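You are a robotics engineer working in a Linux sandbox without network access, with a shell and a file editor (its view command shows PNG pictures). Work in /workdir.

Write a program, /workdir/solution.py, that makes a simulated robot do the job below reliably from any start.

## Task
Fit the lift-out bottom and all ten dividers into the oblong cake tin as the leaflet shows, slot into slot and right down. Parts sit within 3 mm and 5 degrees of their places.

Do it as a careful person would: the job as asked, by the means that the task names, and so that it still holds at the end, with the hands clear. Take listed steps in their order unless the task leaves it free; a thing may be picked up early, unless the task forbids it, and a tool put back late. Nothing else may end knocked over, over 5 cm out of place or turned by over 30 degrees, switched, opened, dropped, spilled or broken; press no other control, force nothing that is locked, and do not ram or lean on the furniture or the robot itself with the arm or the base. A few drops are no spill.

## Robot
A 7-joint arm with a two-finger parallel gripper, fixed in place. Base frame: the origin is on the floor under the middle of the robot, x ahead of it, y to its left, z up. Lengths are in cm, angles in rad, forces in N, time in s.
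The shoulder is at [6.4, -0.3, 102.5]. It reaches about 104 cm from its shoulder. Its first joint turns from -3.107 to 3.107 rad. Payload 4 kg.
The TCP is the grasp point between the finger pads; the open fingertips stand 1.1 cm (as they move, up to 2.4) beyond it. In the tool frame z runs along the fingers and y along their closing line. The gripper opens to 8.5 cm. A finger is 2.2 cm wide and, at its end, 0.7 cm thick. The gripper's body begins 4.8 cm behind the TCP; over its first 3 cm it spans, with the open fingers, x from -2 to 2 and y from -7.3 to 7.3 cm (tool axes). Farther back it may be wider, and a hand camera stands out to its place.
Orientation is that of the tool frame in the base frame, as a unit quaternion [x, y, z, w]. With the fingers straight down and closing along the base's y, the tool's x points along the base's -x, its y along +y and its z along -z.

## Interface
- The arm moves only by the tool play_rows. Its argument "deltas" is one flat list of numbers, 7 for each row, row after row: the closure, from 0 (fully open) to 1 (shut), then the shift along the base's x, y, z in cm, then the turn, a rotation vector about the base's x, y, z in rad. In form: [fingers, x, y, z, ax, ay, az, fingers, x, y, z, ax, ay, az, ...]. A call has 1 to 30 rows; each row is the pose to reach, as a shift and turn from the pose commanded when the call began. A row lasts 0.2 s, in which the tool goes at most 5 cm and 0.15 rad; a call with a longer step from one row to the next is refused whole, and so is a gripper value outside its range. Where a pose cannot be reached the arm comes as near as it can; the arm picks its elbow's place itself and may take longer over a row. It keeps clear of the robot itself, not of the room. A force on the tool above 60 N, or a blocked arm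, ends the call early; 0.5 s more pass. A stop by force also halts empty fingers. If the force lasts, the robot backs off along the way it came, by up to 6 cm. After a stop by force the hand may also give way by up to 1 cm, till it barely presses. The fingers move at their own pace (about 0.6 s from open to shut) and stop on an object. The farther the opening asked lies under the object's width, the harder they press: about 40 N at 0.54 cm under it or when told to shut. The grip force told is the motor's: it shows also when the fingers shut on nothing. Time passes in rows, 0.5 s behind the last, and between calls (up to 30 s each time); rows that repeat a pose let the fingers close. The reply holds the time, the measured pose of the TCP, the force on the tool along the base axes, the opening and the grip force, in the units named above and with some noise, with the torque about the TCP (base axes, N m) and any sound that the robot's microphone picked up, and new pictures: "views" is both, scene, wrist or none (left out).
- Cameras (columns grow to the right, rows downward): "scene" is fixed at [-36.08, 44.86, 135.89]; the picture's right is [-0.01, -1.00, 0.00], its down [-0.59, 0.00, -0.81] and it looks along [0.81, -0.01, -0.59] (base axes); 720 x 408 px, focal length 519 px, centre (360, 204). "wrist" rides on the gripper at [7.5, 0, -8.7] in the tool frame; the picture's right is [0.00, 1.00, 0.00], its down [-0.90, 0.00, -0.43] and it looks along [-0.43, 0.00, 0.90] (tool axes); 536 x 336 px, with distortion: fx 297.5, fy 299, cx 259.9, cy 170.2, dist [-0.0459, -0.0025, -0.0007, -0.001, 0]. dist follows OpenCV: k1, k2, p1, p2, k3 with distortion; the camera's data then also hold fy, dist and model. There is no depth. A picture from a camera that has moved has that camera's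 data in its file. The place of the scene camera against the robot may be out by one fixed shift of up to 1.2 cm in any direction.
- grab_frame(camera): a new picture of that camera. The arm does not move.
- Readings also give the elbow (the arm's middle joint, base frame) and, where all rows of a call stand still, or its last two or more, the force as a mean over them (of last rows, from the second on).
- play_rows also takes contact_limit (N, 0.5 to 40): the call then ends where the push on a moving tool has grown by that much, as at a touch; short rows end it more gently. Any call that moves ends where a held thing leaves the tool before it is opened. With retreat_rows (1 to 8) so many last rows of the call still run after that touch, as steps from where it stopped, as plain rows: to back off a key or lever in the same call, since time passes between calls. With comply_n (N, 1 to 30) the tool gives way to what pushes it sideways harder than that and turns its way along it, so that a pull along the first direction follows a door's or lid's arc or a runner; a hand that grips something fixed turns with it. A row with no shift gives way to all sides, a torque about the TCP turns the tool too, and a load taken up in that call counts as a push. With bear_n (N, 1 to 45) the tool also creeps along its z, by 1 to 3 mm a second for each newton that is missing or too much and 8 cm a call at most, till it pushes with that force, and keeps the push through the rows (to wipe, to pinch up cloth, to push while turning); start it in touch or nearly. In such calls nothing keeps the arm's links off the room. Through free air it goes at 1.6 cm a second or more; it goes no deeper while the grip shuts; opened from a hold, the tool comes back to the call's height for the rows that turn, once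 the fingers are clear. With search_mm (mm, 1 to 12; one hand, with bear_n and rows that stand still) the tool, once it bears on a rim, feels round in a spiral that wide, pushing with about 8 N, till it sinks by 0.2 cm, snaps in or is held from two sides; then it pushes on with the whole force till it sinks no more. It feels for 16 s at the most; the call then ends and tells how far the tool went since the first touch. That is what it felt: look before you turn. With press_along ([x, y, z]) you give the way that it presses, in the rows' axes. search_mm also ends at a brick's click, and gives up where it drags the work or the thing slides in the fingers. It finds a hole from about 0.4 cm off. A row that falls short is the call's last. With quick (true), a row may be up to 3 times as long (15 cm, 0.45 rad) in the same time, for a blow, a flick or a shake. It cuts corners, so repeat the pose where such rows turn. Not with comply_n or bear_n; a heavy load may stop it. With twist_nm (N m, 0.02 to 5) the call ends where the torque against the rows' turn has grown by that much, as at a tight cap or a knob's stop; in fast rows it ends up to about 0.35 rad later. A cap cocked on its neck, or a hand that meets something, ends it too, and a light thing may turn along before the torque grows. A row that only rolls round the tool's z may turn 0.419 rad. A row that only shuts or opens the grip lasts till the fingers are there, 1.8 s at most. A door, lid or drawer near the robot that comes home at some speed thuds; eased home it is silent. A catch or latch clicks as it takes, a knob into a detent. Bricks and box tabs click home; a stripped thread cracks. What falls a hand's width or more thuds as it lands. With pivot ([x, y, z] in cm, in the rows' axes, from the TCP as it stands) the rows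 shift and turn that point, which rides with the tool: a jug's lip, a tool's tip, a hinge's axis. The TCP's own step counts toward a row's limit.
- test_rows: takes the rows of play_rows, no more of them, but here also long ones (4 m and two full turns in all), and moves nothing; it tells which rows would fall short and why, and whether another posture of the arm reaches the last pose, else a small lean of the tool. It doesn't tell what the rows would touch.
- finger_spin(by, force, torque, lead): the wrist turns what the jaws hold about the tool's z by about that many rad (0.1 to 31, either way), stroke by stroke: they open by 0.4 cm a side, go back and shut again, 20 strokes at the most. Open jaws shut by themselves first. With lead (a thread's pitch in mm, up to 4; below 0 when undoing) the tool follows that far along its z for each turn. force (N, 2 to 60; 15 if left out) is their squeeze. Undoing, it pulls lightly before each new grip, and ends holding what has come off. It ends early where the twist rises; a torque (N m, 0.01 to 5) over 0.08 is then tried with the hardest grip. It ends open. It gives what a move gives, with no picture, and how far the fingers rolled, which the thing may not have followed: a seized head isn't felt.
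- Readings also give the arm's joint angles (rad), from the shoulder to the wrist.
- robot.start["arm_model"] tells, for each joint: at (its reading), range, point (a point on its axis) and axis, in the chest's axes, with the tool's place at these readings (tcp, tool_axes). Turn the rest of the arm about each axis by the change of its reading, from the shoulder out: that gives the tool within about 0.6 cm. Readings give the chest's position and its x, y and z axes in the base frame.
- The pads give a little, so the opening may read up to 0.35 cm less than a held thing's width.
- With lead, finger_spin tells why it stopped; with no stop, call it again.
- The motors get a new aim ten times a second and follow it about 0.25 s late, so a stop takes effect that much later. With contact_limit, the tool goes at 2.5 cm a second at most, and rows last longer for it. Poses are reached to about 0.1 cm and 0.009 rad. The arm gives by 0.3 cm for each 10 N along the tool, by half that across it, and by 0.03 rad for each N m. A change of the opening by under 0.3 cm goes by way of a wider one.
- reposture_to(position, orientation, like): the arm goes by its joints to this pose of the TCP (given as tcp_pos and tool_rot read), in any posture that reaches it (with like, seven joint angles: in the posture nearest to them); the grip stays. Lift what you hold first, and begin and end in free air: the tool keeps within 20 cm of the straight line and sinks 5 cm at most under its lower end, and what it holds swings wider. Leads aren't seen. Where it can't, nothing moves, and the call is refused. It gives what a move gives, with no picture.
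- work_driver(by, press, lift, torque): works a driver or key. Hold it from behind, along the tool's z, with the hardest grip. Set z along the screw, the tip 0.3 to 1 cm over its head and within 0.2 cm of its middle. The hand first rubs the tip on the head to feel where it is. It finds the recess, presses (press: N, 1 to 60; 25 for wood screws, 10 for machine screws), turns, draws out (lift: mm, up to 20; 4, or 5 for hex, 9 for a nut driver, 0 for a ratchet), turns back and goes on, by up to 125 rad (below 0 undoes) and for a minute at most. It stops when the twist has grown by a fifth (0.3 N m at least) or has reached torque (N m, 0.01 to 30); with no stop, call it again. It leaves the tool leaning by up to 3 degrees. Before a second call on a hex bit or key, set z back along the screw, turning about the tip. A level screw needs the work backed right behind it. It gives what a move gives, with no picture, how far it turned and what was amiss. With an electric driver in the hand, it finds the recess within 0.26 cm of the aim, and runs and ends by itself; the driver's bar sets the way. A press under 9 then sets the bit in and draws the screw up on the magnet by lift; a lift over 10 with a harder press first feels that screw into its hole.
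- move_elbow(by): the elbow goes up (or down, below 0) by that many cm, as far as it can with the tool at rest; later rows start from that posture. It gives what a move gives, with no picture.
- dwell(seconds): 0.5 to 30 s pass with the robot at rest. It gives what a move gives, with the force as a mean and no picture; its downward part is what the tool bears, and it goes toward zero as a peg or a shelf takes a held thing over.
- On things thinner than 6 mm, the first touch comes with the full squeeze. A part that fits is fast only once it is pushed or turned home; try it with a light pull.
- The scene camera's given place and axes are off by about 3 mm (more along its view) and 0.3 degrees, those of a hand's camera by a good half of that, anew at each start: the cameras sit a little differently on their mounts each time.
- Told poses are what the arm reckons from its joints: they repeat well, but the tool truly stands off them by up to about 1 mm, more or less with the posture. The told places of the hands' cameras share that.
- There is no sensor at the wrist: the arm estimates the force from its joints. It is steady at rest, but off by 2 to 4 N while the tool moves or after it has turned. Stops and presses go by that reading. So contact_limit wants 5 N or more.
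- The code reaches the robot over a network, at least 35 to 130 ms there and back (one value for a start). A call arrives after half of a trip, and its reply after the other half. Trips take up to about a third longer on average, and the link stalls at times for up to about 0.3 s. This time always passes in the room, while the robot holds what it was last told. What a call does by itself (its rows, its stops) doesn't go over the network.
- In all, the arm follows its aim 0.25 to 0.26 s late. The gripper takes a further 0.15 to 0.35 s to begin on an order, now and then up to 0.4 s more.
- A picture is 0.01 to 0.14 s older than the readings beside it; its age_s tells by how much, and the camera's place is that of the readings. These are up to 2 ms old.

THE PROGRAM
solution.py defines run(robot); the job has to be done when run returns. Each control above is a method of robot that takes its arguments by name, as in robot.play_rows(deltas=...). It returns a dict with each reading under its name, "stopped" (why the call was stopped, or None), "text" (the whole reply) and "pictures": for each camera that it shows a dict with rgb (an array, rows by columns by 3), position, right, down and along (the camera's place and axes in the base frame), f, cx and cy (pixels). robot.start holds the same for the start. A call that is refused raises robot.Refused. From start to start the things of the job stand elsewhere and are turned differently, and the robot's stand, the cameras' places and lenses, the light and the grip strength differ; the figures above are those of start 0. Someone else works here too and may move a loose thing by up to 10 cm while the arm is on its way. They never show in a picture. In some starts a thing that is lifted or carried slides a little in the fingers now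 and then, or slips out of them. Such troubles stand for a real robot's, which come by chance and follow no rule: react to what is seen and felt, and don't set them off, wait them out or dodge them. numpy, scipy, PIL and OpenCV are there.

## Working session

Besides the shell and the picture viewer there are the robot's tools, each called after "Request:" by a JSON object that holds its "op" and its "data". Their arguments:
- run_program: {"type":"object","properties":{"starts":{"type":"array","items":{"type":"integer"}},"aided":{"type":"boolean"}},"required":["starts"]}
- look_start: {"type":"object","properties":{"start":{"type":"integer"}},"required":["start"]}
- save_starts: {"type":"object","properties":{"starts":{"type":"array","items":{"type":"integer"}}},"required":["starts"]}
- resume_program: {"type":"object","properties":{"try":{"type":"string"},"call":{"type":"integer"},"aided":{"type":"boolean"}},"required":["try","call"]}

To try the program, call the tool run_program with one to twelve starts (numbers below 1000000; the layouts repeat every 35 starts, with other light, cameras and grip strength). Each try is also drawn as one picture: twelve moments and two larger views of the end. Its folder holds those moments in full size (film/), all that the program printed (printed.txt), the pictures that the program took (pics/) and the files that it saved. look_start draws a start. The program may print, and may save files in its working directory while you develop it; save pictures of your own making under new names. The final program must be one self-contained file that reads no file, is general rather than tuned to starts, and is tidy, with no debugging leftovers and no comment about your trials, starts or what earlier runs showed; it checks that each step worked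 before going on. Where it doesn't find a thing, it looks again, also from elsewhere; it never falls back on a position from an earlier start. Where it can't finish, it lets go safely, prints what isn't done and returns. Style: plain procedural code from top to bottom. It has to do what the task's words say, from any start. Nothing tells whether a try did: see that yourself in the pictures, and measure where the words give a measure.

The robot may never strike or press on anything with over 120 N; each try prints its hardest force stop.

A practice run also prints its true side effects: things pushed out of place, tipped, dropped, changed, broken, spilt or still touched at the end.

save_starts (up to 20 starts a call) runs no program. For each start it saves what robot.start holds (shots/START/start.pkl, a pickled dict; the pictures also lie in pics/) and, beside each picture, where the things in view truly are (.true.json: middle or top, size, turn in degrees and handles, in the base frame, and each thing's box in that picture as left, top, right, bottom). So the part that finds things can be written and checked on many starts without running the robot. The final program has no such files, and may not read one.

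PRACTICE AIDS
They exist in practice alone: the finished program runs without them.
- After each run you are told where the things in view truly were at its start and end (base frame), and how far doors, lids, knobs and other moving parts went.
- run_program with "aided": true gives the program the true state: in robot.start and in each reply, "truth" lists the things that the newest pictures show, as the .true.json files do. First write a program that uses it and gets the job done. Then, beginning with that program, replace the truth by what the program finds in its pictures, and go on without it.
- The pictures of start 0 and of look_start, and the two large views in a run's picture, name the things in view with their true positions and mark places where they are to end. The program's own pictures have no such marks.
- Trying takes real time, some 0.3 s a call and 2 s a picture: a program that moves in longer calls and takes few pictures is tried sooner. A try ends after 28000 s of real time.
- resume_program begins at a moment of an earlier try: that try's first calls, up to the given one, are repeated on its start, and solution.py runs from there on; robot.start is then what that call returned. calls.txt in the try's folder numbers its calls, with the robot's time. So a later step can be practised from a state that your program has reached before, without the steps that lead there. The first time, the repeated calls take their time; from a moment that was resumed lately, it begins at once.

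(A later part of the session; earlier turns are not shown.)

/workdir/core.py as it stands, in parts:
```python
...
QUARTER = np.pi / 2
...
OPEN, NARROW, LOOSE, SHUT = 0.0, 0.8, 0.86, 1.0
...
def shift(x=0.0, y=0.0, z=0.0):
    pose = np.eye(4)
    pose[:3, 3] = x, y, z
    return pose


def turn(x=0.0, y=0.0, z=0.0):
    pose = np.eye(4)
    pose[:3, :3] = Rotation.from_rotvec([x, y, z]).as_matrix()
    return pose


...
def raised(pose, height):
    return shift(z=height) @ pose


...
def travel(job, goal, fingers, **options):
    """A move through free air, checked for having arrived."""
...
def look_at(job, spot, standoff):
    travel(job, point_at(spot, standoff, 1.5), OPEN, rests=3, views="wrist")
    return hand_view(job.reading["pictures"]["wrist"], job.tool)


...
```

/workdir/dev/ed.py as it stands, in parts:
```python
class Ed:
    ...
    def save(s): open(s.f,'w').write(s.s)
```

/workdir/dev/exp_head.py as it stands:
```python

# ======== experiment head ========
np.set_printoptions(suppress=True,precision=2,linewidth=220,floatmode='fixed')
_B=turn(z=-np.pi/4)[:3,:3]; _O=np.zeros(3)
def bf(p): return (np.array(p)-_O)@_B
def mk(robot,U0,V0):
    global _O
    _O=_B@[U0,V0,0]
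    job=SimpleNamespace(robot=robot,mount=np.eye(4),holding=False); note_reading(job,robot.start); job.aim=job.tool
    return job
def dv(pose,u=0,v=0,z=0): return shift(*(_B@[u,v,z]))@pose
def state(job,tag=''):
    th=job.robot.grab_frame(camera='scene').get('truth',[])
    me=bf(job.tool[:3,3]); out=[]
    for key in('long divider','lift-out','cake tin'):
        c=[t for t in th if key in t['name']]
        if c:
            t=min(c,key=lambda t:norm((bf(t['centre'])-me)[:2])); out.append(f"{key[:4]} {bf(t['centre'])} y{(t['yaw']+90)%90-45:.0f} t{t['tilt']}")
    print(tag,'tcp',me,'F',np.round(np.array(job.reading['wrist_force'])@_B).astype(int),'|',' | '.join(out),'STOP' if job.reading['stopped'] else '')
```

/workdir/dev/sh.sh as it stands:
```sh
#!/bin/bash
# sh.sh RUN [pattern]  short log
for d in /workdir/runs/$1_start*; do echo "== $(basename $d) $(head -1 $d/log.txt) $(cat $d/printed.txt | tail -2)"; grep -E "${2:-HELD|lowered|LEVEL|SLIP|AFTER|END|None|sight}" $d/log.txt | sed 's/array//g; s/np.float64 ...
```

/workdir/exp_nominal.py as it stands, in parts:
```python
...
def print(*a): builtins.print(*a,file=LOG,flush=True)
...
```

Request:
{"op": "run_program", "data": {"starts": [7,24,1,2,3,4,5,29,30,31,33,34], "aided": true}}

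```text
start 7: the program ran to its end; ended at 483 s after 216 calls; force stops 0; side effects: none; picture: runs/020_start7/film.png
truly, at the start (base frame, cm): lift-out bottom middle [27.4, 27.6, 77.1], turned 136.0 degrees; long divider middle [16.8, 56.1, 76.2], turned 45.0 degrees; long divider middle [19.7, 53.1, 76.2], turned 45.0 degrees; long divider middle [22.7, 50.1, 76.2], turned 45.0 degrees; short divider middle [44.9, 8.8, 76.2], turned -45.0 degrees; short divider middle [48.1, 12.0, 76.2], turned -45.0 degrees; short divider middle [51.3, 15.2, 76.2], turned -45.0 degrees; short divider middle [54.4, 18.4, 76.2], turned -45.0 degrees; short divider middle [57.6, 21.6, 76.2], turned -45.0 degrees; short divider middle [60.8, 24.7, 76.2], turned -45.0 degrees; short divider middle [64.0, 27.9, 76.2], turned -45.0 degrees; divider board middle [37.8, 35.0, 74.3], turned -45.0 degrees; folded maroon t-shirt middle [71.2, 4.4, 76.1], turned -44.0 degrees; oblong cake tin middle [41.6, 43.0, 76.4], turned -45.0 degrees; folded grey t-shirt middle [71.5, 5.3, 74.0], turned -46.0 degrees
truly, at the end (base frame, cm): lift-out bottom middle [41.5, 43.0, 77.4], turned 135.0 degrees; long divider middle [38.6, 40.3, 76.7], turned 135.0 degrees; long divider middle [41.4, 43.1, 76.7], turned 135.0 degrees; long divider middle [44.2, 45.8, 76.7], turned 135.0 degrees; short divider middle [34.0, 50.5, 76.7], turned 45.0 degrees; short divider middle [36.4, 48.0, 76.7], turned 45.0 degrees; short divider middle [38.9, 45.6, 76.7], turned 45.0 degrees; short divider middle [41.4, 43.1, 76.7], turned 45.0 degrees; short divider middle [43.9, 40.6, 76.7], turned 45.0 degrees; short divider middle [46.4, 38.2, 76.7], turned 45.0 degrees; short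 divider middle [48.9, 35.7, 76.7], turned 45.0 degrees; oblong cake tin middle [41.5, 43.0, 76.4], turned -45.0 degrees; divider board middle [37.8, 35.0, 74.3], turned -45.0 degrees; leaflet middle [62.1, 57.6, 86.3], turned -40.0 degrees
The bottom and all ten dividers are in the tin.

start 24: the program ran to its end; ended at 469 s after 202 calls; force stops 0; side effects: none; picture: runs/020_start24/film.png
truly, at the start (base frame, cm): lift-out bottom middle [33.4, 23.6, 77.1], turned 135.0 degrees; long divider middle [20.3, 52.5, 76.2], turned 45.0 degrees; long divider middle [23.3, 49.6, 76.2], turned 45.0 degrees; long divider middle [26.2, 46.6, 76.2], turned 45.0 degrees; short divider middle [48.4, 5.3, 76.2], turned -45.0 degrees; short divider middle [51.6, 8.5, 76.2], turned -45.0 degrees; short divider middle [54.8, 11.7, 76.2], turned -45.0 degrees; short divider middle [58.0, 14.8, 76.2], turned -45.0 degrees; short divider middle [61.2, 18.0, 76.2], turned -45.0 degrees; short divider middle [64.3, 21.2, 76.2], turned -45.0 degrees; short divider middle [67.5, 24.4, 76.2], turned -45.0 degrees; folded maroon t-shirt middle [74.8, 0.8, 76.1], turned -44.0 degrees
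truly, at the end (base frame, cm): lift-out bottom middle [45.1, 39.6, 77.4], turned 135.0 degrees; long divider middle [42.3, 36.8, 76.7], turned 135.0 degrees; long divider middle [45.1, 39.6, 76.7], turned 135.0 degrees; long divider middle [47.8, 42.3, 76.7], turned 135.0 degrees; short divider middle [37.6, 47.0, 76.7], turned 45.0 degrees; short divider middle [40.1, 44.6, 76.7], turned 45.0 degrees; short divider middle [42.6, 42.0, 76.7], turned 45.0 degrees; short divider middle [45.1, 39.6, 76.7], turned 45.0 degrees; short divider middle [47.5, 37.1, 76.7], turned 45.0 degrees; short divider middle [50.0, 34.7, 76.7], turned 45.0 degrees; short divider middle [52.5, 32.1, 76.7], turned 45.0 degrees; oblong cake tin middle [45.0, 39.5, 76.4], turned -45.0 degrees; divider board middle [41.4, 31.5, 74.3], turned -45.0 degrees; leaflet middle [59.7, 64.2, 86.3], turned -44.0 degrees
The bottom and all ten dividers are in the tin.

start 1: the program ran to its end; ended at 454 s after 197 calls; force stops 0; side effects: none; picture: runs/020_start1/film.png
truly, at the start (base frame, cm): lift-out bottom middle [39.2, 33.6, 77.1], turned -45.0 degrees; long divider middle [27.4, 59.6, 76.2], turned 45.0 degrees; long divider middle [30.3, 56.6, 76.2], turned 45.0 degrees; long divider middle [33.3, 53.7, 76.2], turned 45.0 degrees; short divider middle [55.5, 12.4, 76.2], turned -45.0 degrees; short divider middle [58.7, 15.6, 76.2], turned -45.0 degrees; short divider middle [61.9, 18.7, 76.2], turned -45.0 degrees; short divider middle [65.1, 21.9, 76.2], turned -45.0 degrees; short divider middle [68.2, 25.1, 76.2], turned -45.0 degrees; short divider middle [71.4, 28.3, 76.2], turned -45.0 degrees; short divider middle [74.6, 31.5, 76.2], turned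 -45.0 degrees; divider board middle [48.4, 38.5, 74.3], turned -45.0 degrees; oblong cake tin middle [52.2, 46.5, 76.4], turned -45.0 degrees
truly, at the end (base frame, cm): lift-out bottom middle [52.1, 46.5, 77.4], turned -45.0 degrees; long divider middle [49.4, 43.6, 76.7], turned 135.0 degrees; long divider middle [52.2, 46.4, 76.7], turned 135.0 degrees; long divider middle [54.9, 49.1, 76.7], turned 135.0 degrees; short divider middle [44.7, 53.8, 76.7], turned 45.0 degrees; short divider middle [47.2, 51.3, 76.7], turned 45.0 degrees; short divider middle [49.7, 48.9, 76.7], turned 45.0 degrees; short divider middle [52.1, 46.4, 76.7], turned 45.0 degrees; short divider middle [54.7, 43.9, 76.7], turned 45.0 degrees; short divider middle [57.1, 41.4, 76.7], turned 45.0 degrees; short divider middle [59.6, 39.0, 76.7], turned 45.0 degrees; oblong cake tin middle [52.1, 46.5, 76.4], turned -45.0 degrees; divider board middle [48.4, 38.5, 74.3], turned -45.0 degrees; leaflet middle [66.1, 69.0, 86.3], turned -38.0 degrees
The bottom and all ten dividers are in the tin.

start 2: the program ran to its end; ended at 449 s after 198 calls; force stops 0; side effects: none; picture: runs/020_start2/film.png
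truly, at the start (base frame, cm): lift-out bottom middle [25.1, 40.7, 77.1], turned -45.0 degrees; long divider middle [13.2, 66.7, 76.2], turned 45.0 degrees; long divider middle [16.2, 63.7, 76.2], turned 45.0 degrees; long divider middle [19.2, 60.7, 76.2], turned 45.0 degrees; short divider middle [41.4, 19.4, 76.2], turned -45.0 degrees; short divider middle [44.5, 22.6, 76.2], turned -45.0 degrees; short divider middle [47.7, 25.8, 76.2], turned -45.0 degrees; short divider middle [50.9, 29.0, 76.2], turned -45.0 degrees; short divider middle [54.1, 32.2, 76.2], turned -45.0 degrees; short divider middle [57.3, 35.4, 76.2], turned -45.0 degrees; short divider middle [60.5, 38.5, 76.2], turned -45.0 degrees; divider board middle [34.3, 45.6, 74.3], turned -45.0 degrees; folded maroon t-shirt middle [67.7, 15.0, 76.1], turned -44.0 degrees; oblong cake tin middle [38.0, 53.6, 76.4], turned -45.0 degrees; folded grey t-shirt middle [68.0, 15.9, 74.0], turned -46.0 degrees
truly, at the end (base frame, cm): lift-out bottom middle [38.0, 53.6, 77.4], turned -45.0 degrees; long divider middle [35.3, 50.8, 76.7], turned 136.0 degrees; long divider middle [38.0, 53.6, 76.7], turned 136.0 degrees; long divider middle [40.8, 56.4, 76.7], turned 136.0 degrees; short divider middle [30.6, 60.9, 76.7], turned 45.0 degrees; short divider middle [33.0, 58.5, 76.7], turned 45.0 degrees; short divider middle [35.5, 56.0, 76.7], turned 45.0 degrees; short divider middle [38.1, 53.6, 76.7], turned 45.0 degrees; short divider middle [40.5, 51.1, 76.7], turned 46.0 degrees; short divider middle [43.0, 48.7, 76.7], turned 45.0 degrees; short divider middle [45.6, 46.2, 76.7], turned 46.0 degrees; oblong cake tin middle [38.0, 53.6, 76.4], turned -45.0 degrees; divider board middle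 [34.3, 45.6, 74.3], turned -45.0 degrees; leaflet middle [56.4, 70.3, 86.3], turned -41.0 degrees
The bottom and all ten dividers are in the tin.

start 3: the program ran to its end; ended at 443 s after 195 calls; force stops 0; side effects: none; picture: runs/020_start3/film.png
truly, at the start (base frame, cm): lift-out bottom middle [35.7, 37.1, 77.1], turned -45.0 degrees; long divider middle [23.8, 63.1, 76.2], turned 45.0 degrees; long divider middle [26.8, 60.2, 76.2], turned 45.0 degrees; long divider middle [29.8, 57.2, 76.2], turned 45.0 degrees; short divider middle [52.0, 15.9, 76.2], turned -45.0 degrees; short divider middle [55.2, 19.1, 76.2], turned -45.0 degrees; short divider middle [58.3, 22.3, 76.2], turned -45.0 degrees; short divider middle [61.5, 25.5, 76.2], turned -45.0 degrees; short divider middle [64.7, 28.6, 76.2], turned -45.0 degrees; short divider middle [67.9, 31.8, 76.2], turned -45.0 degrees; short divider middle [71.1, 35.0, 76.2], turned -45.0 degrees; divider board middle [44.9, 42.1, 74.3], turned -45.0 degrees; oblong cake tin middle [48.6, 50.1, 76.4], turned -45.0 degrees
truly, at the end (base frame, cm): lift-out bottom middle [48.7, 50.2, 77.4], turned -45.0 degrees; long divider middle [45.8, 47.5, 76.7], turned 135.0 degrees; long divider middle [48.6, 50.3, 76.7], turned 135.0 degrees; long divider middle [51.4, 53.1, 76.7], turned 135.0 degrees; short divider middle [41.2, 57.8, 76.7], turned 45.0 degrees; short divider middle [43.7, 55.3, 76.7], turned 45.0 degrees; short divider middle [46.2, 52.8, 76.7], turned 45.0 degrees; short divider middle [48.7, 50.3, 76.7], turned 45.0 degrees; short divider middle [51.1, 47.9, 76.7], turned 45.0 degrees; short divider middle [53.6, 45.4, 76.7], turned 45.0 degrees; short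 divider middle [56.0, 42.9, 76.7], turned 45.0 degrees; oblong cake tin middle [48.6, 50.2, 76.4], turned -45.0 degrees; divider board middle [44.9, 42.1, 74.3], turned -45.0 degrees; leaflet middle [71.9, 64.3, 86.3], turned -45.0 degrees
The bottom and all ten dividers are in the tin.

start 4: the program ran to its end; ended at 454 s after 198 calls; force stops 0; side effects: none; picture: runs/020_start4/film.png
truly, at the start (base frame, cm): lift-out bottom middle [39.2, 33.6, 77.1], turned -45.0 degrees; long divider middle [27.4, 59.6, 76.2], turned 45.0 degrees; long divider middle [30.3, 56.6, 76.2], turned 45.0 degrees; long divider middle [33.3, 53.7, 76.2], turned 45.0 degrees; short divider middle [55.5, 12.4, 76.2], turned -45.0 degrees; short divider middle [58.7, 15.6, 76.2], turned -45.0 degrees; short divider middle [61.9, 18.7, 76.2], turned -45.0 degrees; short divider middle [65.1, 21.9, 76.2], turned -45.0 degrees; short divider middle [68.2, 25.1, 76.2], turned -45.0 degrees; short divider middle [71.4, 28.3, 76.2], turned -45.0 degrees; short divider middle [74.6, 31.5, 76.2], turned -45.0 degrees; folded maroon t-shirt middle [81.8, 7.9, 76.1], turned -44.0 degrees
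truly, at the end (base frame, cm): lift-out bottom middle [52.2, 46.6, 77.4], turned -45.0 degrees; long divider middle [49.4, 43.8, 76.7], turned 135.0 degrees; long divider middle [52.1, 46.6, 76.7], turned 135.0 degrees; long divider middle [54.9, 49.3, 76.7], turned 135.0 degrees; short divider middle [44.7, 54.0, 76.7], turned 45.0 degrees; short divider middle [47.2, 51.5, 76.7], turned 45.0 degrees; short divider middle [49.7, 49.1, 76.7], turned 45.0 degrees; short divider middle [52.1, 46.6, 76.7], turned 45.0 degrees; short divider middle [54.6, 44.1, 76.7], turned 45.0 degrees; short divider middle [57.1, 41.6, 76.7], turned 45.0 degrees; short divider middle [59.6, 39.2, 76.7], turned 45.0 degrees; oblong cake tin middle [52.1, 46.6, 76.4], turned -45.0 degrees; divider board middle [48.4, 38.5, 74.3], turned -45.0 degrees; leaflet middle [76.9, 57.9, 86.3], turned -39.0 degrees
The bottom and all ten dividers are in the tin.

start 5: the program ran to its end; ended at 479 s after 217 calls; force stops 0; side effects: none; picture: runs/020_start5/film.png
truly, at the start (base frame, cm): lift-out bottom middle [39.2, 40.7, 77.1], turned -45.0 degrees; long divider middle [27.4, 66.7, 76.2], turned 45.0 degrees; long divider middle [30.3, 63.7, 76.2], turned 45.0 degrees; long divider middle [33.3, 60.7, 76.2], turned 45.0 degrees; short divider middle [55.5, 19.4, 76.2], turned -45.0 degrees; short divider middle [58.7, 22.6, 76.2], turned -45.0 degrees; short divider middle [61.9, 25.8, 76.2], turned -45.0 degrees; short divider middle [65.1, 29.0, 76.2], turned -45.0 degrees; short divider middle [68.2, 32.2, 76.2], turned -45.0 degrees; short divider middle [71.4, 35.4, 76.2], turned -45.0 degrees; short divider middle [74.6, 38.5, 76.2], turned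 -45.0 degrees; divider board middle [48.4, 45.6, 74.3], turned -45.0 degrees; oblong cake tin middle [52.2, 53.6, 76.4], turned -45.0 degrees
truly, at the end (base frame, cm): lift-out bottom middle [52.3, 53.6, 77.4], turned -45.0 degrees; long divider middle [49.5, 50.8, 76.7], turned 135.0 degrees; long divider middle [52.3, 53.6, 76.7], turned 135.0 degrees; long divider middle [55.0, 56.3, 76.7], turned 135.0 degrees; short divider middle [44.8, 60.9, 76.7], turned 45.0 degrees; short divider middle [47.4, 58.5, 76.7], turned 45.0 degrees; short divider middle [49.8, 56.1, 76.7], turned 45.0 degrees; short divider middle [52.3, 53.6, 76.7], turned 45.0 degrees; short divider middle [54.8, 51.1, 76.7], turned 45.0 degrees; short divider middle [57.2, 48.7, 76.7], turned 45.0 degrees; short divider middle [59.7, 46.1, 76.7], turned 45.0 degrees; oblong cake tin middle [52.2, 53.5, 76.4], turned -45.0 degrees; divider board middle [48.4, 45.6, 74.3], turned -45.0 degrees; leaflet middle [72.1, 68.2, 86.3], turned -40.0 degrees
The bottom and all ten dividers are in the tin.

start 29: the program ran to its end; ended at 679 s after 316 calls; force stops 0; side effects: none; picture: runs/020_start29/film.png
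truly, at the start (base frame, cm): lift-out bottom middle [32.2, 33.6, 77.1], turned -45.0 degrees; long divider middle [20.3, 59.6, 76.2], turned 45.0 degrees; long divider middle [23.3, 56.6, 76.2], turned 45.0 degrees; long divider middle [26.2, 53.7, 76.2], turned 45.0 degrees; short divider middle [48.4, 12.4, 76.2], turned -45.0 degrees; short divider middle [51.6, 15.6, 76.2], turned -45.0 degrees; short divider middle [54.8, 18.7, 76.2], turned -45.0 degrees; short divider middle [58.0, 21.9, 76.2], turned -45.0 degrees; short divider middle [61.2, 25.1, 76.2], turned -45.0 degrees; short divider middle [64.3, 28.3, 76.2], turned -45.0 degrees; short divider middle [67.5, 31.5, 76.2], turned -45.0 degrees; divider board middle [41.4, 38.5, 74.3], turned -45.0 degrees; oblong cake tin middle [45.1, 46.5, 76.4], turned -45.0 degrees; folded maroon t-shirt middle [74.8, 7.9, 76.1], turned -44.0 degrees
truly, at the end (base frame, cm): lift-out bottom middle [45.1, 46.5, 77.4], turned -45.0 degrees; long divider middle [42.3, 43.8, 76.7], turned 135.0 degrees; long divider middle [45.0, 46.6, 76.7], turned 135.0 degrees; long divider middle [47.8, 49.3, 76.7], turned 135.0 degrees; short divider middle [37.7, 54.0, 76.7], turned 45.0 degrees; short divider middle [40.2, 51.6, 76.7], turned 45.0 degrees; short divider middle [42.6, 49.1, 76.7], turned 45.0 degrees; short divider middle [45.1, 46.6, 76.7], turned 44.0 degrees; short divider middle [47.5, 44.1, 76.7], turned 45.0 degrees; short divider middle [50.0, 41.6, 76.7], turned 45.0 degrees; short divider middle [52.5, 39.1, 76.7], turned 45.0 degrees; oblong cake tin middle [45.1, 46.6, 76.4], turned -45.0 degrees; divider board middle [41.4, 38.5, 74.3], turned -45.0 degrees; leaflet middle [63.4, 63.3,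 86.3], turned -36.0 degrees
The bottom and all ten dividers are in the tin.

start 30: the program ran to its end; ended at 462 s after 201 calls; force stops 0; side effects: none; picture: runs/020_start30/film.png
truly, at the start (base frame, cm): lift-out bottom middle [42.8, 37.1, 77.1], turned -45.0 degrees; long divider middle [30.9, 63.1, 76.2], turned 45.0 degrees; long divider middle [33.9, 60.2, 76.2], turned 45.0 degrees; long divider middle [36.8, 57.2, 76.2], turned 45.0 degrees; short divider middle [59.0, 15.9, 76.2], turned -45.0 degrees; short divider middle [62.2, 19.1, 76.2], turned -45.0 degrees; short divider middle [65.4, 22.3, 76.2], turned -45.0 degrees; short divider middle [68.6, 25.5, 76.2], turned -45.0 degrees; short divider middle [71.8, 28.6, 76.2], turned -45.0 degrees; short divider middle [75.0, 31.8, 76.2], turned -45.0 degrees; short divider middle [78.1, 35.0, 76.2], turned -45.0 degrees; divider board middle [52.0, 42.1, 74.3], turned -45.0 degrees; oblong cake tin middle [55.7, 50.1, 76.4], turned -45.0 degrees
truly, at the end (base frame, cm): lift-out bottom middle [55.7, 50.2, 77.4], turned -45.0 degrees; long divider middle [52.9, 47.4, 76.7], turned 135.0 degrees; long divider middle [55.7, 50.1, 76.7], turned 135.0 degrees; long divider middle [58.4, 52.8, 76.7], turned 135.0 degrees; short divider middle [48.3, 57.6, 76.7], turned 45.0 degrees; short divider middle [50.8, 55.1, 76.7], turned 45.0 degrees; short divider middle [53.3, 52.6, 76.7], turned 45.0 degrees; short divider middle [55.7, 50.1, 76.7], turned 45.0 degrees; short divider middle [58.2, 47.6, 76.7], turned 45.0 degrees; short divider middle [60.6, 45.2, 76.7], turned 45.0 degrees; short divider middle [63.1, 42.7, 76.7], turned 45.0 degrees; oblong cake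 tin middle [55.7, 50.1, 76.4], turned -45.0 degrees; divider board middle [52.0, 42.1, 74.3], turned -45.0 degrees; leaflet middle [69.4, 71.2, 86.3], turned -49.0 degrees
The bottom and all ten dividers are in the tin.

start 31: the program ran to its end; ended at 450 s after 194 calls; force stops 0; side effects: none; picture: runs/020_start31/film.png
truly, at the start (base frame, cm): lift-out bottom middle [35.7, 37.1, 77.1], turned -45.0 degrees; long divider middle [23.8, 63.1, 76.2], turned 45.0 degrees; long divider middle [26.8, 60.2, 76.2], turned 45.0 degrees; long divider middle [29.8, 57.2, 76.2], turned 45.0 degrees; short divider middle [52.0, 15.9, 76.2], turned -45.0 degrees; short divider middle [55.2, 19.1, 76.2], turned -45.0 degrees; short divider middle [58.3, 22.3, 76.2], turned -45.0 degrees; short divider middle [61.5, 25.5, 76.2], turned -45.0 degrees; short divider middle [64.7, 28.6, 76.2], turned -45.0 degrees; short divider middle [67.9, 31.8, 76.2], turned -45.0 degrees; short divider middle [71.1, 35.0, 76.2], turned -45.0 degrees; divider board middle [44.9, 42.1, 74.3], turned -45.0 degrees; oblong cake tin middle [48.6, 50.1, 76.4], turned -45.0 degrees
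truly, at the end (base frame, cm): lift-out bottom middle [48.6, 50.0, 77.4], turned -45.0 degrees; long divider middle [45.9, 47.2, 76.7], turned 135.0 degrees; long divider middle [48.6, 49.9, 76.7], turned 135.0 degrees; long divider middle [51.4, 52.7, 76.7], turned 135.0 degrees; short divider middle [41.2, 57.4, 76.7], turned 45.0 degrees; short divider middle [43.7, 54.9, 76.7], turned 45.0 degrees; short divider middle [46.2, 52.4, 76.7], turned 45.0 degrees; short divider middle [48.6, 49.9, 76.7], turned 45.0 degrees; short divider middle [51.2, 47.5, 76.7], turned 45.0 degrees; short divider middle [53.6, 45.0, 76.7], turned 45.0 degrees; short divider middle [56.1, 42.5, 76.7], turned 45.0 degrees; oblong cake tin middle [48.6, 50.0, 76.4], turned -45.0 degrees; divider board middle [44.9, 42.1, 74.3], turned -45.0 degrees; leaflet middle [66.0, 67.6, 86.3], turned -38.0 degrees
The bottom and all ten dividers are in the tin.

start 33: the program ran to its end; ended at 440 s after 188 calls; force stops 0; side effects: none; picture: runs/020_start33/film.png
truly, at the start (base frame, cm): lift-out bottom middle [28.6, 37.1, 77.1], turned -45.0 degrees; long divider middle [16.8, 63.1, 76.2], turned 45.0 degrees; long divider middle [19.7, 60.2, 76.2], turned 45.0 degrees; long divider middle [22.7, 57.2, 76.2], turned 45.0 degrees; short divider middle [44.9, 15.9, 76.2], turned -45.0 degrees; short divider middle [48.1, 19.1, 76.2], turned -45.0 degrees; short divider middle [51.3, 22.3, 76.2], turned -45.0 degrees; short divider middle [54.4, 25.5, 76.2], turned -45.0 degrees; short divider middle [57.6, 28.6, 76.2], turned -45.0 degrees; short divider middle [60.8, 31.8, 76.2], turned -45.0 degrees; short divider middle [64.0, 35.0, 76.2], turned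 -45.0 degrees; divider board middle [37.8, 42.1, 74.3], turned -45.0 degrees; oblong cake tin middle [41.6, 50.1, 76.4], turned -45.0 degrees; green t-shirt middle [3.3, 72.5, 76.0], its own corners (two of the hem, then the upper outer ends) [[1.6, 77.2, 73.6], [2.8, 71.1, 76.1], [3.3, 85.1, 73.6], [-4.7, 68.8, 73.5]], the middle of its top edge [15.8, 73.8, 73.7], 20% lying open
truly, at the end (base frame, cm): lift-out bottom middle [41.7, 50.3, 77.4], turned -45.0 degrees; long divider middle [38.8, 47.5, 76.7], turned 135.0 degrees; long divider middle [41.6, 50.3, 76.7], turned 135.0 degrees; long divider middle [44.3, 53.1, 76.7], turned 135.0 degrees; short divider middle [34.2, 57.7, 76.7], turned 46.0 degrees; short divider middle [36.6, 55.3, 76.7], turned 45.0 degrees; short divider middle [39.1, 52.8, 76.7], turned 45.0 degrees; short divider middle [41.6, 50.3, 76.7], turned 45.0 degrees; short divider middle [44.1, 47.8, 76.7], turned 45.0 degrees; short divider middle [46.6, 45.4, 76.7], turned 45.0 degrees; short divider middle [49.0, 42.9, 76.7], turned 45.0 degrees; oblong cake tin middle [41.6, 50.2, 76.4], turned -45.0 degrees; divider board middle [37.8, 42.1, 74.3], turned -45.0 degrees; leaflet middle [69.0, 57.9, 86.3], turned -46.0 degrees
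The bottom and all ten dividers are in the tin.

start 34: the program ran to its end; ended at 448 s after 198 calls; force stops 0; side effects: none; picture: runs/020_start34/film.png
truly, at the start (base frame, cm): lift-out bottom middle [35.7, 37.1, 77.1], turned -45.0 degrees; long divider middle [23.8, 63.1, 76.2], turned 45.0 degrees; long divider middle [26.8, 60.2, 76.2], turned 45.0 degrees; long divider middle [29.8, 57.2, 76.2], turned 45.0 degrees; short divider middle [52.0, 15.9, 76.2], turned -45.0 degrees; short divider middle [55.2, 19.1, 76.2], turned -45.0 degrees; short divider middle [58.3, 22.3, 76.2], turned -45.0 degrees; short divider middle [61.5, 25.5, 76.2], turned -45.0 degrees; short divider middle [64.7, 28.6, 76.2], turned -45.0 degrees; short divider middle [67.9, 31.8, 76.2], turned -45.0 degrees; short divider middle [71.1, 35.0, 76.2], turned -45.0 degrees; divider board middle [44.9, 42.1, 74.3], turned -45.0 degrees; oblong cake tin middle [48.6, 50.1, 76.4], turned -45.0 degrees
truly, at the end (base frame, cm): lift-out bottom middle [48.6, 50.1, 77.4], turned -45.0 degrees; long divider middle [45.9, 47.2, 76.7], turned 135.0 degrees; long divider middle [48.6, 50.0, 76.7], turned 135.0 degrees; long divider middle [51.3, 52.8, 76.7], turned 135.0 degrees; short divider middle [41.1, 57.4, 76.7], turned 45.0 degrees; short divider middle [43.7, 55.0, 76.7], turned 45.0 degrees; short divider middle [46.1, 52.5, 76.7], turned 45.0 degrees; short divider middle [48.6, 50.0, 76.7], turned 45.0 degrees; short divider middle [51.1, 47.6, 76.7], turned 45.0 degrees; short divider middle [53.6, 45.1, 76.7], turned 45.0 degrees; short divider middle [56.1, 42.6, 76.7], turned 46.0 degrees; oblong cake tin middle [48.6, 50.1, 76.4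], turned -45.0 degrees; divider board middle [44.9, 42.1, 74.3], turned -45.0 degrees; leaflet middle [69.5, 64.0, 86.3], turned -54.0 degrees
The bottom and all ten dividers are in the tin.
```

```bash
cd /workdir && cp core.py dev/core_v3.py; dev/sh.sh 020 'SLIP|AFTER|take.*None|DRAWN|PUTBACK|seen False|lowered False|press (-0.[2-9]|0.[1-9]|-1|[1-9])' | cut -c1-150; for d in runs/020_start*; do echo "$(basename $d): $(grep -E 'lowered [0-9-]' $d/log.txt | awk '{printf "%s ", $2}')"; done
```

```text
== 020_start1 STAND 7 61.5 The bottom and all ten dividers are in the tin.
  press 0.22 call 6
== 020_start2 STAND -8 56.5 The bottom and all ten dividers are in the tin.
  press 0.37 call 6
== 020_start24 STAND 7 51.5 The bottom and all ten dividers are in the tin.
  DRAWN call 18
== 020_start29 STAND 2 56.5 The bottom and all ten dividers are in the tin.
  press 0.30 call 6
  press 0.53 call 49
  press 0.59 call 90
  press 0.83 call 136
== 020_start3 STAND 2 61.5 The bottom and all ten dividers are in the tin.
== 020_start30 STAND 7 66.5 The bottom and all ten dividers are in the tin.
== 020_start31 STAND 2 61.5 The bottom and all ten dividers are in the tin.
  press -0.28 call 6
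== 020_start33 STAND -3 56.5 The bottom and all ten dividers are in the tin.
== 020_start34 STAND 2 61.5 The bottom and all ten dividers are in the tin.
  press 0.28 call 6
== 020_start4 STAND 7 61.5 The bottom and all ten dividers are in the tin.
  press -0.20 call 6
== 020_start5 STAND 2 66.5 The bottom and all ten dividers are in the tin.
SLIP call 19 t 53.4 since grip 2.8 tcp [ 10.84 -10.07  87.26] stopped in row 10: the held thing left the tool; the commanded pose is now the measured 
   AFTER [('li', ([-2.85, -9.93, 77.10]), -45.0, 0)]
== 020_start7 STAND 2 51.5 The bottom and all ten dividers are in the tin.
  press 0.13 call 6
  take [ 11.64 -12.46  79.99   0.73] None call 14 ff 0.1
  DRAWN call 24
020_start1: 0.03 -0.01 0.12 -0.01 -0.00 -0.01 -0.10 0.04 0.01 0.05 
020_start2: 0.09 0.03 -0.08 0.06 0.05 0.01 0.04 -0.00 0.01 0.04 
020_start24: -0.01 -0.03 0.02 -0.01 0.03 -0.01 0.02 0.01 0.01 -0.01 
020_start29: 0.60 2.69 1.84 0.01 2.69 1.80 0.66 0.82 -0.00 -0.00 0.02 -0.01 0.00 -0.01 -0.01 0.00 0.00 -0.12 
020_start3: 0.01 -0.02 -0.02 -0.02 -0.02 0.02 0.00 0.03 0.03 0.03 
020_start30: 0.02 0.50 0.00 0.08 1.71 0.03 0.17 0.01 0.04 0.02 0.03 
020_start31: 0.12 -0.06 0.01 0.04 0.04 0.04 0.02 0.01 0.01 -0.02 
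020_start33: -0.00 0.02 -0.01 0.09 0.04 0.01 0.01 0.03 -0.01 0.00 
020_start34: 0.01 0.03 0.08 0.00 0.00 -0.09 -0.01 0.08 0.02 -0.04 
020_start4: -0.00 0.03 0.01 0.05 -0.08 0.00 -0.01 -0.06 0.14 -0.00 
020_start5: 0.01 0.02 0.01 -0.07 0.03 -0.09 0.02 0.03 0.00 0.01 
020_start7: 0.01 -0.01 0.01 0.04 0.01 -0.01 -0.00 0.04 0.02 0.02 
```

```bash
cd /workdir && sed -n '1,400p' runs/020_start29/log.txt | awk '/take \[-21/{c++} c>=1' | head -75 | cut -c1-150; grep TIN runs/020_start29/log.txt
```

```text
  take [-21.44  -0.18  78.16   0.01] [0.01 0.01 0.00] call 35 ff 21.2
    . 36 85.0 [-21.41  -0.15  80.60] e [0.03 0.01 0.05] [-4  1  5] F [-1  2 -2] op 0.2 
    . 37 86.5 [-21.45  -0.19  86.54] e [-0.01 -0.03 -0.01] [-2  0  5] F [ 0  2 -1] op 0.2 
    . 38 90.1 [-11.27  12.15  86.55] e [ 0.01  0.04 -0.00] [-3 -1 -9] F [-1  2  0] op 0.2 
  locate 12 [-11.32  12.01  86.16  -0.64] score 1.00 agree 1.00
  locate 14 [-3.02  8.16 78.56  0.04] score 1.00 agree 1.00
  locate 24 [-2.87  8.17 80.26 -0.11] score 0.95 agree 0.96
  sight tin [0.05 0.00] bottom [ 0.10 -0.03] hold [0.06 0.14] b 0.15
    . 39 91.5 [-2.92 12.17 86.14] e [-0.05 -0.03 -0.03] [4 1 1] F [0 1 0] op 0.2 
    . 40 94.0 [-2.91 12.19 83.55] e [-0.04 -0.02 -0.02] [3 3 1] F [ 0 -1  0] op 0.2 
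    . 41 96.6 [-2.87 12.20 81.00] e [-0.00 -0.01 -0.02] [3 3 1] F [-1  0  0] op 0.2 
    . 42 97.6 [-3.13 12.20 81.04] e [-0.04 -0.00  0.07] [3 3 1] F [ 0  0 -1] op 0.2 
    . 43 99.0 [-3.03 12.24 80.67] e [-0.06  0.04  0.42] [ 8 -1  3] F [-2  0  6] op 0.2 
    . 44 100.7 [-3.00 12.32 79.65] e [-0.19  0.11  0.75] [8 5 6] F [-1  0  8] op 0.2 
  lowered 0.60 call 44
    . 45 103.1 [-3.00 12.32 79.65] e [-0.19  0.11  0.75] [8 5 6] F [1 1 0] op 1.19 
    . 46 104.5 [-2.83 12.16 82.46] e [ 0.10 -0.11 -0.40] [-3 -5  2] F [ 1  0 -1] op 1.19 
    . 47 108.0 [-4.66 11.92 85.38] e [ 0.06  0.04 -0.18] [ 2  6 -6] F [ 0  0 -1] op 0.0 
    . 48 111.5 [-4.72 11.86 81.59] e [-0.00 -0.03  1.53] [1 2 1] F [0 0 1] op 0.0 stopped in row 14: the force on the tool changed b
    . 49 113.6 [-4.69 11.92 87.43] e [ 0.03  0.04 -0.13] [-3 -1  1] F [1 1 1] op 0.0 
  press 0.53 call 49
    . 50 115.9 [-3.07  8.96 93.61] e [ 0.00 -0.00  0.05] [-4  0  0] F [ 1  0 -1] op 8.51 
  locate 48 [-2.97  8.19 80.26 -0.12] score 0.95 agree 0.91
    . 51 119.1 [-2.88 12.10 85.61] e [0.08 0.01 0.02] [ 1  3 -1] F [-1  0  2] op 1.72 
    . 52 122.5 [-2.97 12.11 79.57] e [-0.01  0.02 -0.02] [ 0  4 -3] F [1 0 0] op 1.72 
    . 53 124.6 [-2.98 12.13 79.58] e [-0.02  0.04 -0.01] [1 3 2] F [ 1  1 -1] op 0.2 
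  take [-2.96 12.09 79.19 -0.12] [0.01 0.02 0.00] call 53 ff 20.8
    . 54 125.8 [-3.03 12.09 81.60] e [-0.06  0.00  0.03] [ 3 -1 -1] F [ 0  0 -6] op 0.2 
    . 55 127.3 [-2.97 12.11 87.55] e [ 0.00  0.02 -0.02] [-2  1 -1] F [ 0  0 -6] op 0.2 
    . 56 129.1 [-11.26  12.12  86.55] e [0.01 0.02 0.01] [0 0 2] F [ 0  0 -5] op 0.2 
  locate 12 [-11.43  12.00  86.17  -0.03] score 0.52 agree 0.75
  locate 14 None score -0.01 agree 0.00
  sight tin [-0.00  0.00] bottom [-0.00  0.00] hold [-0.00  0.00] b 0.1
    . 57 130.7 [-3.00 12.07 86.21] e [ 0.02 -0.02  0.05] [-1  1  1] F [ 0  0 -5] op 0.2 
    . 58 133.2 [-3.08 12.05 83.56] e [-0.06 -0.03 -0.00] [-5 -5  1] F [ 0  0 -1] op 0.2 
    . 59 135.7 [-3.05 12.03 81.75] e [-0.03 -0.06  0.74] [ 1 -4  2] F [ 0  0 -3] op 0.2 stopped in row 10: the force on the tool changed b
    . 60 137.0 [-3.05 12.09 81.74] e [0.19 0.00 0.78] [ 0 -1  2] F [-1 -1 -2] op 0.2 stopped in row 4: the force on the tool changed by
    . 61 138.2 [-3.03 12.15 81.73] e [0.09 0.06 1.49] [  4 -40   3] F [-1  0 -2] op 0.2 stopped in row 3: the force on the tool changed by
  lowered 2.69 call 61
    . 62 140.2 [-3.00 12.06 87.48] e [-0.04 -0.03 -0.06] [-2  6 -3] F [ 1  1 -4] op 0.2 
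    . 63 142.1 [ -3.04 -10.15  87.64] e [ 0.03 -0.01  0.10] [ 0  6 -5] F [ 1  1 -4] op 0.2 
    . 64 143.5 [ -3.09 -10.16  82.00] e [-0.02 -0.01 -0.04] [5 0 3] F [ 0  0 -3] op 0.2 
    . 65 146.5 [ -3.06 -10.09  79.49] e [0.01 0.06 2.45] [-1 -3  2] F [ 0  0 -3] op 0.2 stopped in row 12: the force on the tool changed b
    . 66 148.7 [ -3.14 -10.19  88.51] e [-0.07 -0.05  0.02] [ 4 -3  2] F [ 0  0 -5] op 0.2 
  LEVELLED dz 0.95 call 66
    . 67 151.1 [-11.22  12.06  87.51] e [ 0.05 -0.04  0.02] [-2  1 -5] F [ 1  0 -4] op 0.2 
  locate 12 [-11.39  11.95  86.18  -0.39] score 0.52 agree 0.75
  locate 14 None score -0.01 agree 0.00
  sight tin [-0.00  0.00] bottom [-0.00  0.00] hold [-0.00 -0.00] b 0.1
    . 68 152.5 [-3.02 12.08 87.10] e [ 0.04 -0.01 -0.01] [-4  2 -3] F [ 0  0 -5] op 0.2 
    . 69 155.0 [-3.07 12.17 84.51] e [-0.01  0.08  0.00] [-5  6 -3] F [ 1  1 -1] op 0.2 
    . 70 157.6 [-3.09 12.10 82.01] e [-0.03  0.01  0.05] [-3  0  3] F [-1  0 -3] op 0.2 
    . 71 158.6 [-3.15 12.09 82.00] e [0.14 0.00 0.09] [-3  0  3] F [ 2  1 -1] op 0.2 
    . 72 160.0 [-3.04 12.12 81.83] e [0.08 0.04 0.64] [ 6 -8  2] F [ 0 -1 -2] op 0.2 stopped in row 4: the force on the tool changed by
    . 73 161.3 [-3.04 12.12 81.83] e [-0.07  0.04  1.99] [ 3 -7  2] F [ 1 -1 -3] op 0.2 stopped in row 3: the force on the tool changed by
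  lowered 1.84 call 73
    . 74 163.4 [-2.98 12.17 88.39] e [-0.01  0.08 -0.10] [-2  1  2] F [ 2  1 -4] op 0.2 
    . 75 165.4 [ -3.03 -10.24  88.49] e [ 0.04 -0.10  0.00] [-2  1  2] F [ 2  1 -6] op 0.2 
    . 76 166.8 [ -3.09 -10.10  83.02] e [-0.02  0.04  0.03] [2 1 0] F [ 0  0 -4] op 0.2 
    . 77 170.3 [ -3.11 -10.16  79.63] e [-0.04 -0.02  1.64] [-3 -8 -1] F [ 1  0 -2] op 0.2 stopped in row 15: the force on the tool changed b
    . 78 172.4 [ -3.01 -10.14  88.67] e [0.06 0.01 0.04] [ 5  0 -1] F [ 1  0 -5] op 0.2 
  LEVELLED dz 0.14 call 78
    . 79 174.8 [-11.25  12.16  87.58] e [ 0.02  0.05 -0.05] [-1  8 -1] F [ 1  0 -4] op 0.2 
  locate 12 [-11.40  12.04  86.11  -0.18] score 0.52 agree 0.67
  locate 14 None score 0.01 agree 0.07
  sight tin [-0.00  0.00] bottom [-0.00  0.00] hold [ 0.00 -0.00] b 0.1
    . 80 176.2 [-3.22 12.08 87.23] e [-0.00 -0.01 -0.02] [-1  1  1] F [ 1  0 -4] op 0.2 
    . 81 178.8 [-3.20 12.05 84.60] e [ 0.02 -0.03 -0.05] [1 2 1] F [-1  0 -3] op 0.2 
    . 82 181.4 [-3.18 12.17 82.10] e [0.04 0.08 0.00] [1 2 1] F [ 0  1 -5] op 0.2 
    . 83 182.3 [-3.20 12.16 82.12] e [0.24 0.07 0.07] [ 0 -1 -1] F [ 2  0 -2] op 0.2 
    . 84 183.7 [-3.05 12.15 81.46] e [0.22 0.06 0.13] [ 8 -3  0] F [ 2  2 -2] op 0.2 
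    . 85 185.5 [-3.01 12.15 80.14] e [0.11 0.06 0.16] [ 2 -8  2] F [ 3 -1 -1] op 0.2 
  lowered 0.01 call 85
    . 86 188.3 [-3.00 12.15 80.13] e [0.11 0.06 0.15] [  2 -10   2] F [ 1 -2 -1] op 1.19 
    . 87 189.4 [-3.11 12.10 82.50] e [-0.06 -0.03  0.00] [2 9 1] F [ 1 -1 -2] op 1.19 
TIN [-3.07  8.16 78.56  0.04] agree 0.89 mount [-0.03 -0.08 -0.25 -0.71  0.45  0.00]
```

```bash
cd /workdir && for d in runs/018_start* runs/020_start*; do echo "$(basename $d | cut -c1-3,10-): $(grep 'sight' $d/log.txt | sed -E 's/.*bottom \[(.*)\] hold \[(.*)\] b (.*)/[\2|b \3]/' | tr -d '\n' | tr -s ' ')"; done; grep -E 'take|sight|lowered|press|LEVEL' runs/020_start29/log.txt | sed -n '16,36p' | cut -c1-110; ls runs/020_start29/pics | head -30 | tr '\n' ' '
```

```text
01811: [0.06 0.02|b 0.13][0.05 0.00|b 0.09][0.00 0.03|b 0.08]
01812: [0.04 0.10|b 0.1][-0.03 0.09|b 0.07][0.01 0.07|b 0.06]
01813: [-0.20 -0.06|b 0.08][-0.14 -0.05|b 0.07][-0.14 -0.01|b 0.06]
01815: [0.10 0.03|b 0.02][0.03 0.05|b 0.03][0.08 0.04|b 0.04]
01816: [-0.14 0.05|b 0.1][-0.13 0.02|b -0.07][-0.14 0.06|b -0.07]
01818: [0.01 0.02|b 0.11][0.00 0.01|b 0.1][-0.02 0.02|b 0.05]
01819: [-0.06 0.01|b 0.12][-0.09 -0.01|b 0.05][-0.06 0.00|b 0.05]
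01820: [-0.16 -0.07|b 0.15][-0.11 -0.08|b 0.08][-0.09 -0.05|b 0.09]
01821: [0.05 0.04|b 0.12][0.03 0.04|b 0.06][0.01 0.02|b 0.03]
01825: [0.04 0.02|b -0.07][0.00 0.03|b -0.06][-0.04 0.04|b -0.06]
01826: [-0.13 0.08|b 0.08][-0.16 0.05|b 0.08][-0.13 0.08|b 0.07]
01828: [0.11 0.04|b 0.08][0.14 0.08|b 0.06][0.11 0.05|b 0.04]
0201: [-0.09 0.12|b 0.08][-0.07 0.07|b 0.07][-0.08 0.08|b 0.06]
0202: [0.02 0.02|b 0.06][-0.02 0.01|b 0.03][-0.05 0.00|b 0.03]
02024: [ 0.02 -0.01|b 0.1][ 0.03 -0.01|b 0.08][-0.02 -0.03|b 0.06]
02029: [0.06 0.14|b 0.15][-0.00 0.00|b 0.1][-0.00 -0.00|b 0.1][ 0.00 -0.00|b 0.1][-0.00 -0.00|b 0.07][-0.00 0.00|b 0.07][-0.00 -0.00|b 0.07][0.03 0.12|b 0.15][-0.04 -0.03|b 0.14][0.06 0.14|b 0.12][0.05 0.12|b 0.09]
0203: [-0.00 -0.01|b 0.13][0.00 0.02|b 0.08][-0.03 0.01|b 0.05]
02030: [-0.10 0.03|b 0.09][-0.11 0.06|b 0.04][-0.09 0.05|b 0.03]
02031: [-0.08 0.03|b -0.0][-0.11 0.07|b 0.0][-0.12 0.06|b 0.01]
02033: [-0.06 0.03|b 0.03][-0.08 0.03|b 0.03][-0.04 0.01|b 0.03]
02034: [0.00 0.01|b 0.13][-0.04 0.04|b 0.06][-0.01 0.05|b 0.05]
0204: [-0.00 0.07|b 0.09][-0.01 0.08|b 0.06][-0.05 0.13|b 0.05]
0205: [-0.14 -0.10|b 0.16][-0.17 -0.17|b 0.08][-0.18 -0.13|b 0.05]
0207: [0.03 0.09|b 0.02][0.11 0.11|b 0.02][0.05 0.12|b 0.0]
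  lowered 0.01 call 85
  press 0.59 call 90
  take [-2.96 11.94 79.25 -0.60] [-0.04 -0.03  0.00] call 97 ff 21.2
  sight tin [-0.00  0.00] bottom [0.00 0.00] hold [-0.00 -0.00] b 0.07
  lowered 2.69 call 105
  LEVELLED dz 0.93 call 110
  sight tin [-0.00  0.00] bottom [0.00 0.00] hold [-0.00  0.00] b 0.07
  lowered 1.80 call 117
  LEVELLED dz 0.12 call 122
  sight tin [-0.00  0.00] bottom [0.00 0.00] hold [-0.00 -0.00] b 0.07
  lowered 0.66 call 131
  press 0.83 call 136
  take [-2.98 12.05 79.49 -0.36] [-0.02  0.03  0.00] call 142 ff 21.5
  sight tin [-0.00  0.00] bottom [ 0.08 -0.11] hold [0.03 0.12] b 0.15
  lowered 0.82 call 152
  LEVELLED dz 0.82 call 157
  sight tin [0.02 0.00] bottom [ 0.09 -0.14] hold [-0.04 -0.03] b 0.14
  lowered -0.00 call 164
  press -0.01 call 169
  take [-25.65  -0.19  78.16   0.01] [-0.04 -0.02  0.00] call 174 ff 21.2
  sight tin [0.01 0.00] bottom [ 0.14 -0.01] hold [0.06 0.14] b 0.12
000_scene.json 000_scene.png 000_wrist.json 000_wrist.png 003_wrist.json 003_wrist.png 004_wrist.json 004_wrist.png 010_wrist.json 010_wrist.png 012_wrist.json 012_wrist.png 013_wrist.json 013_wrist.png 015_wrist.json 015_wrist.png 016_wrist.json 016_wrist.png 025_wrist.json 025_wrist.png 042_wrist.json 042_wrist.png 043_wrist.json 043_wrist.png 051_wrist.json 051_wrist.png 067_wrist.json 067_wrist.png 075_wrist.json 075_wrist.png 
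```

```bash
cd /workdir && ls runs/020_start29/pics/*.png | xargs -n1 basename | tr '\n' ' '; cat mont.py | head -20; python3 - <<'E'
from PIL import Image
import glob
fs=sorted(glob.glob('/workdir/runs/020_start29/pics/*_wrist.png'))
fs=[f for f in fs if 50<=int(f.split('/')[-1][:3])<=200][:6]
print(fs)
W,H=536,336
im=Image.new('RGB',(W*3,H*2))
for i,f in enumerate(fs): im.paste(Image.open(f),(i%3*W,i//3*H))
im.save('/workdir/dev/m.png')
E
```

```text
000_scene.png 000_wrist.png 003_wrist.png 004_wrist.png 010_wrist.png 012_wrist.png 013_wrist.png 015_wrist.png 016_wrist.png 025_wrist.png 042_wrist.png 043_wrist.png 051_wrist.png 067_wrist.png 075_wrist.png 088_wrist.png 103_wrist.png 117_wrist.png 127_wrist.png 140_wrist.png 154_wrist.png 170_wrist.png 178_wrist.png 193_wrist.png 206_wrist.png 207_wrist.png 214_wrist.png 227_wrist.png 228_wrist.png 235_wrist.png 248_wrist.png 249_wrist.png 264_wrist.png 265_wrist.png 279_wrist.png 280_wrist.png 295_wrist.png 296_wrist.png 310_wrist.png 311_wrist.png 328_wrist.png 329_wrist.png 344_wrist.png 345_wrist.png 362_wrist.png 363_scene.png 364_wrist.png import sys,pickle,cv2,numpy as np
# mont.py out scale cols files...
out,sc,cols=sys.argv[1],float(sys.argv[2]),int(sys.argv[3])
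ims=[]
for f in sys.argv[4:]:
    im=pickle.load(open(f,'rb'))['pic']['rgb'][...,::-1] if f.endswith('.pkl') else cv2.imread(f)
    im=cv2.resize(im,None,fx=sc,fy=sc,interpolation=cv2.INTER_CUBIC if sc>=1 else cv2.INTER_AREA)
    if ims and im.shape!=ims[0].shape: im=cv2.resize(im,ims[0].shape[1::-1],interpolation=cv2.INTER_AREA)
    cv2.putText(im,f.split('/')[-1],(4,14),0,0.5,(0,255,255),1)
    ims.append(im)
while len(ims)%cols: ims.append(ims[0]*0)
cv2.imwrite(out,np.vstack([np.hstack(ims[i:i+cols]) for i in range(0,len(ims),cols)]))
['/workdir/runs/020_start29/pics/051_wrist.png', '/workdir/runs/020_start29/pics/067_wrist.png', '/workdir/runs/020_start29/pics/075_wrist.png', '/workdir/runs/020_start29/pics/088_wrist.png', '/workdir/runs/020_start29/pics/103_wrist.png', '/workdir/runs/020_start29/pics/117_wrist.png']
```

View /workdir/dev/m.png

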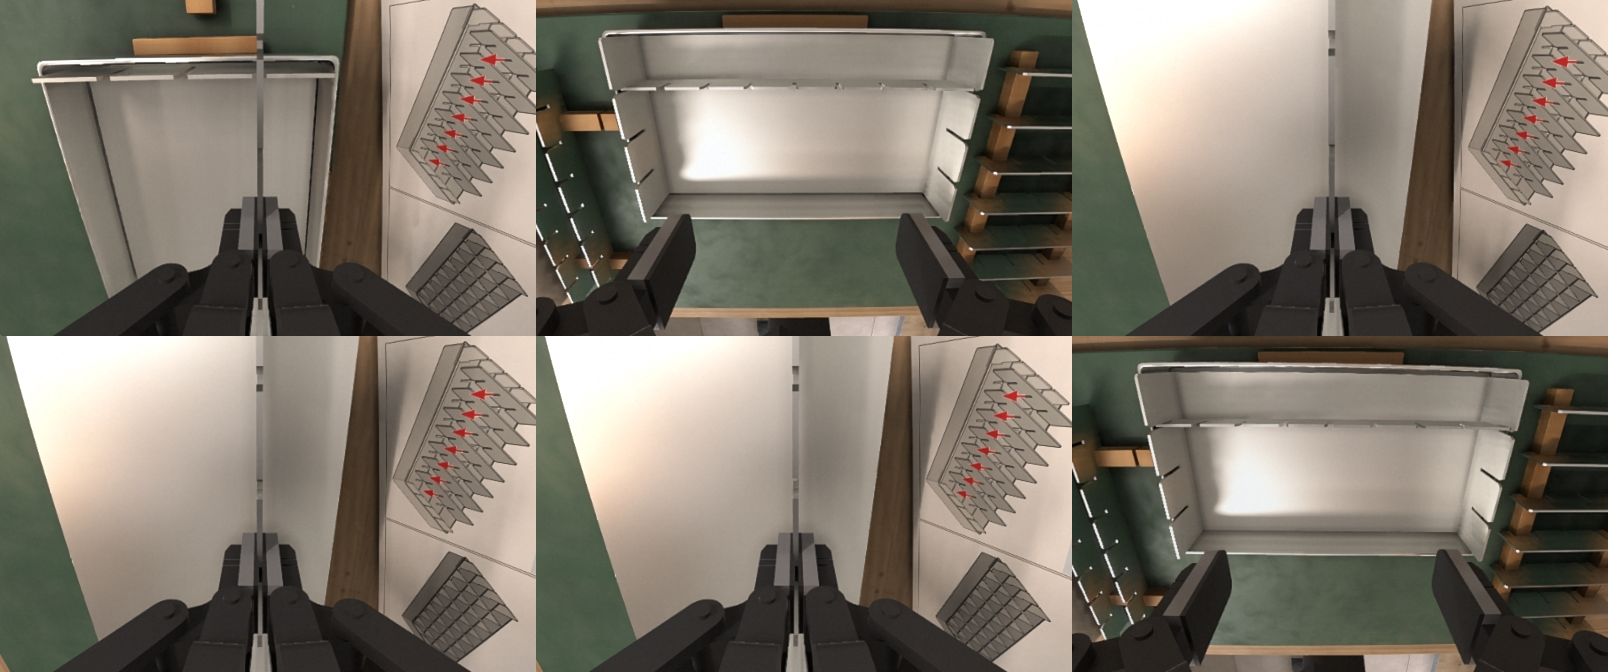

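```bash
cd /workdir; sed -n 40,50p runs/020_start29/calls.txt | cut -c1-160; sed -i 's/holding=False/hold=None/' dev/exp_head.py; cat > dev/e2.py <<'E'

def run(robot):
    job = mk(robot,2,56.5)
    state(job,'start')
    tin=dv(np.eye(4),2-3,56.5+8.3,78.6)@turn(z=-np.pi/4)
    travel(job,raised(job.aim,8),LOOSE)
    for name,spot in (('minus',tin@shift(-6.5,3.9,1)@turn(z=2*QUARTER)),('plus',tin@shift(6.5,3.9,1))):
        for k,d in enumerate((shift(0,0,0),shift(2,3,0))):
            v=look_at(job,spot@d,4.0)
            cv2.imwrite(f'{name}{k}.png',v.picture['rgb'][...,::-1])
        travel(job,raised(job.aim,8),OPEN)
        if name=='minus': look_at(job,tin@turn(z=QUARTER),12)
E
cat core.py dev/exp_head.py dev/e2.py > solution.py
```

```text
40 94.0 s play_rows
41 96.6 s play_rows
42 97.6 s play_rows
43 99.0 s play_rows
44 100.7 s play_rows
45 103.1 s play_rows
46 104.5 s play_rows
47 108.0 s play_rows
48 111.5 s play_rows
49 113.6 s play_rows
50 115.9 s play_rows
```

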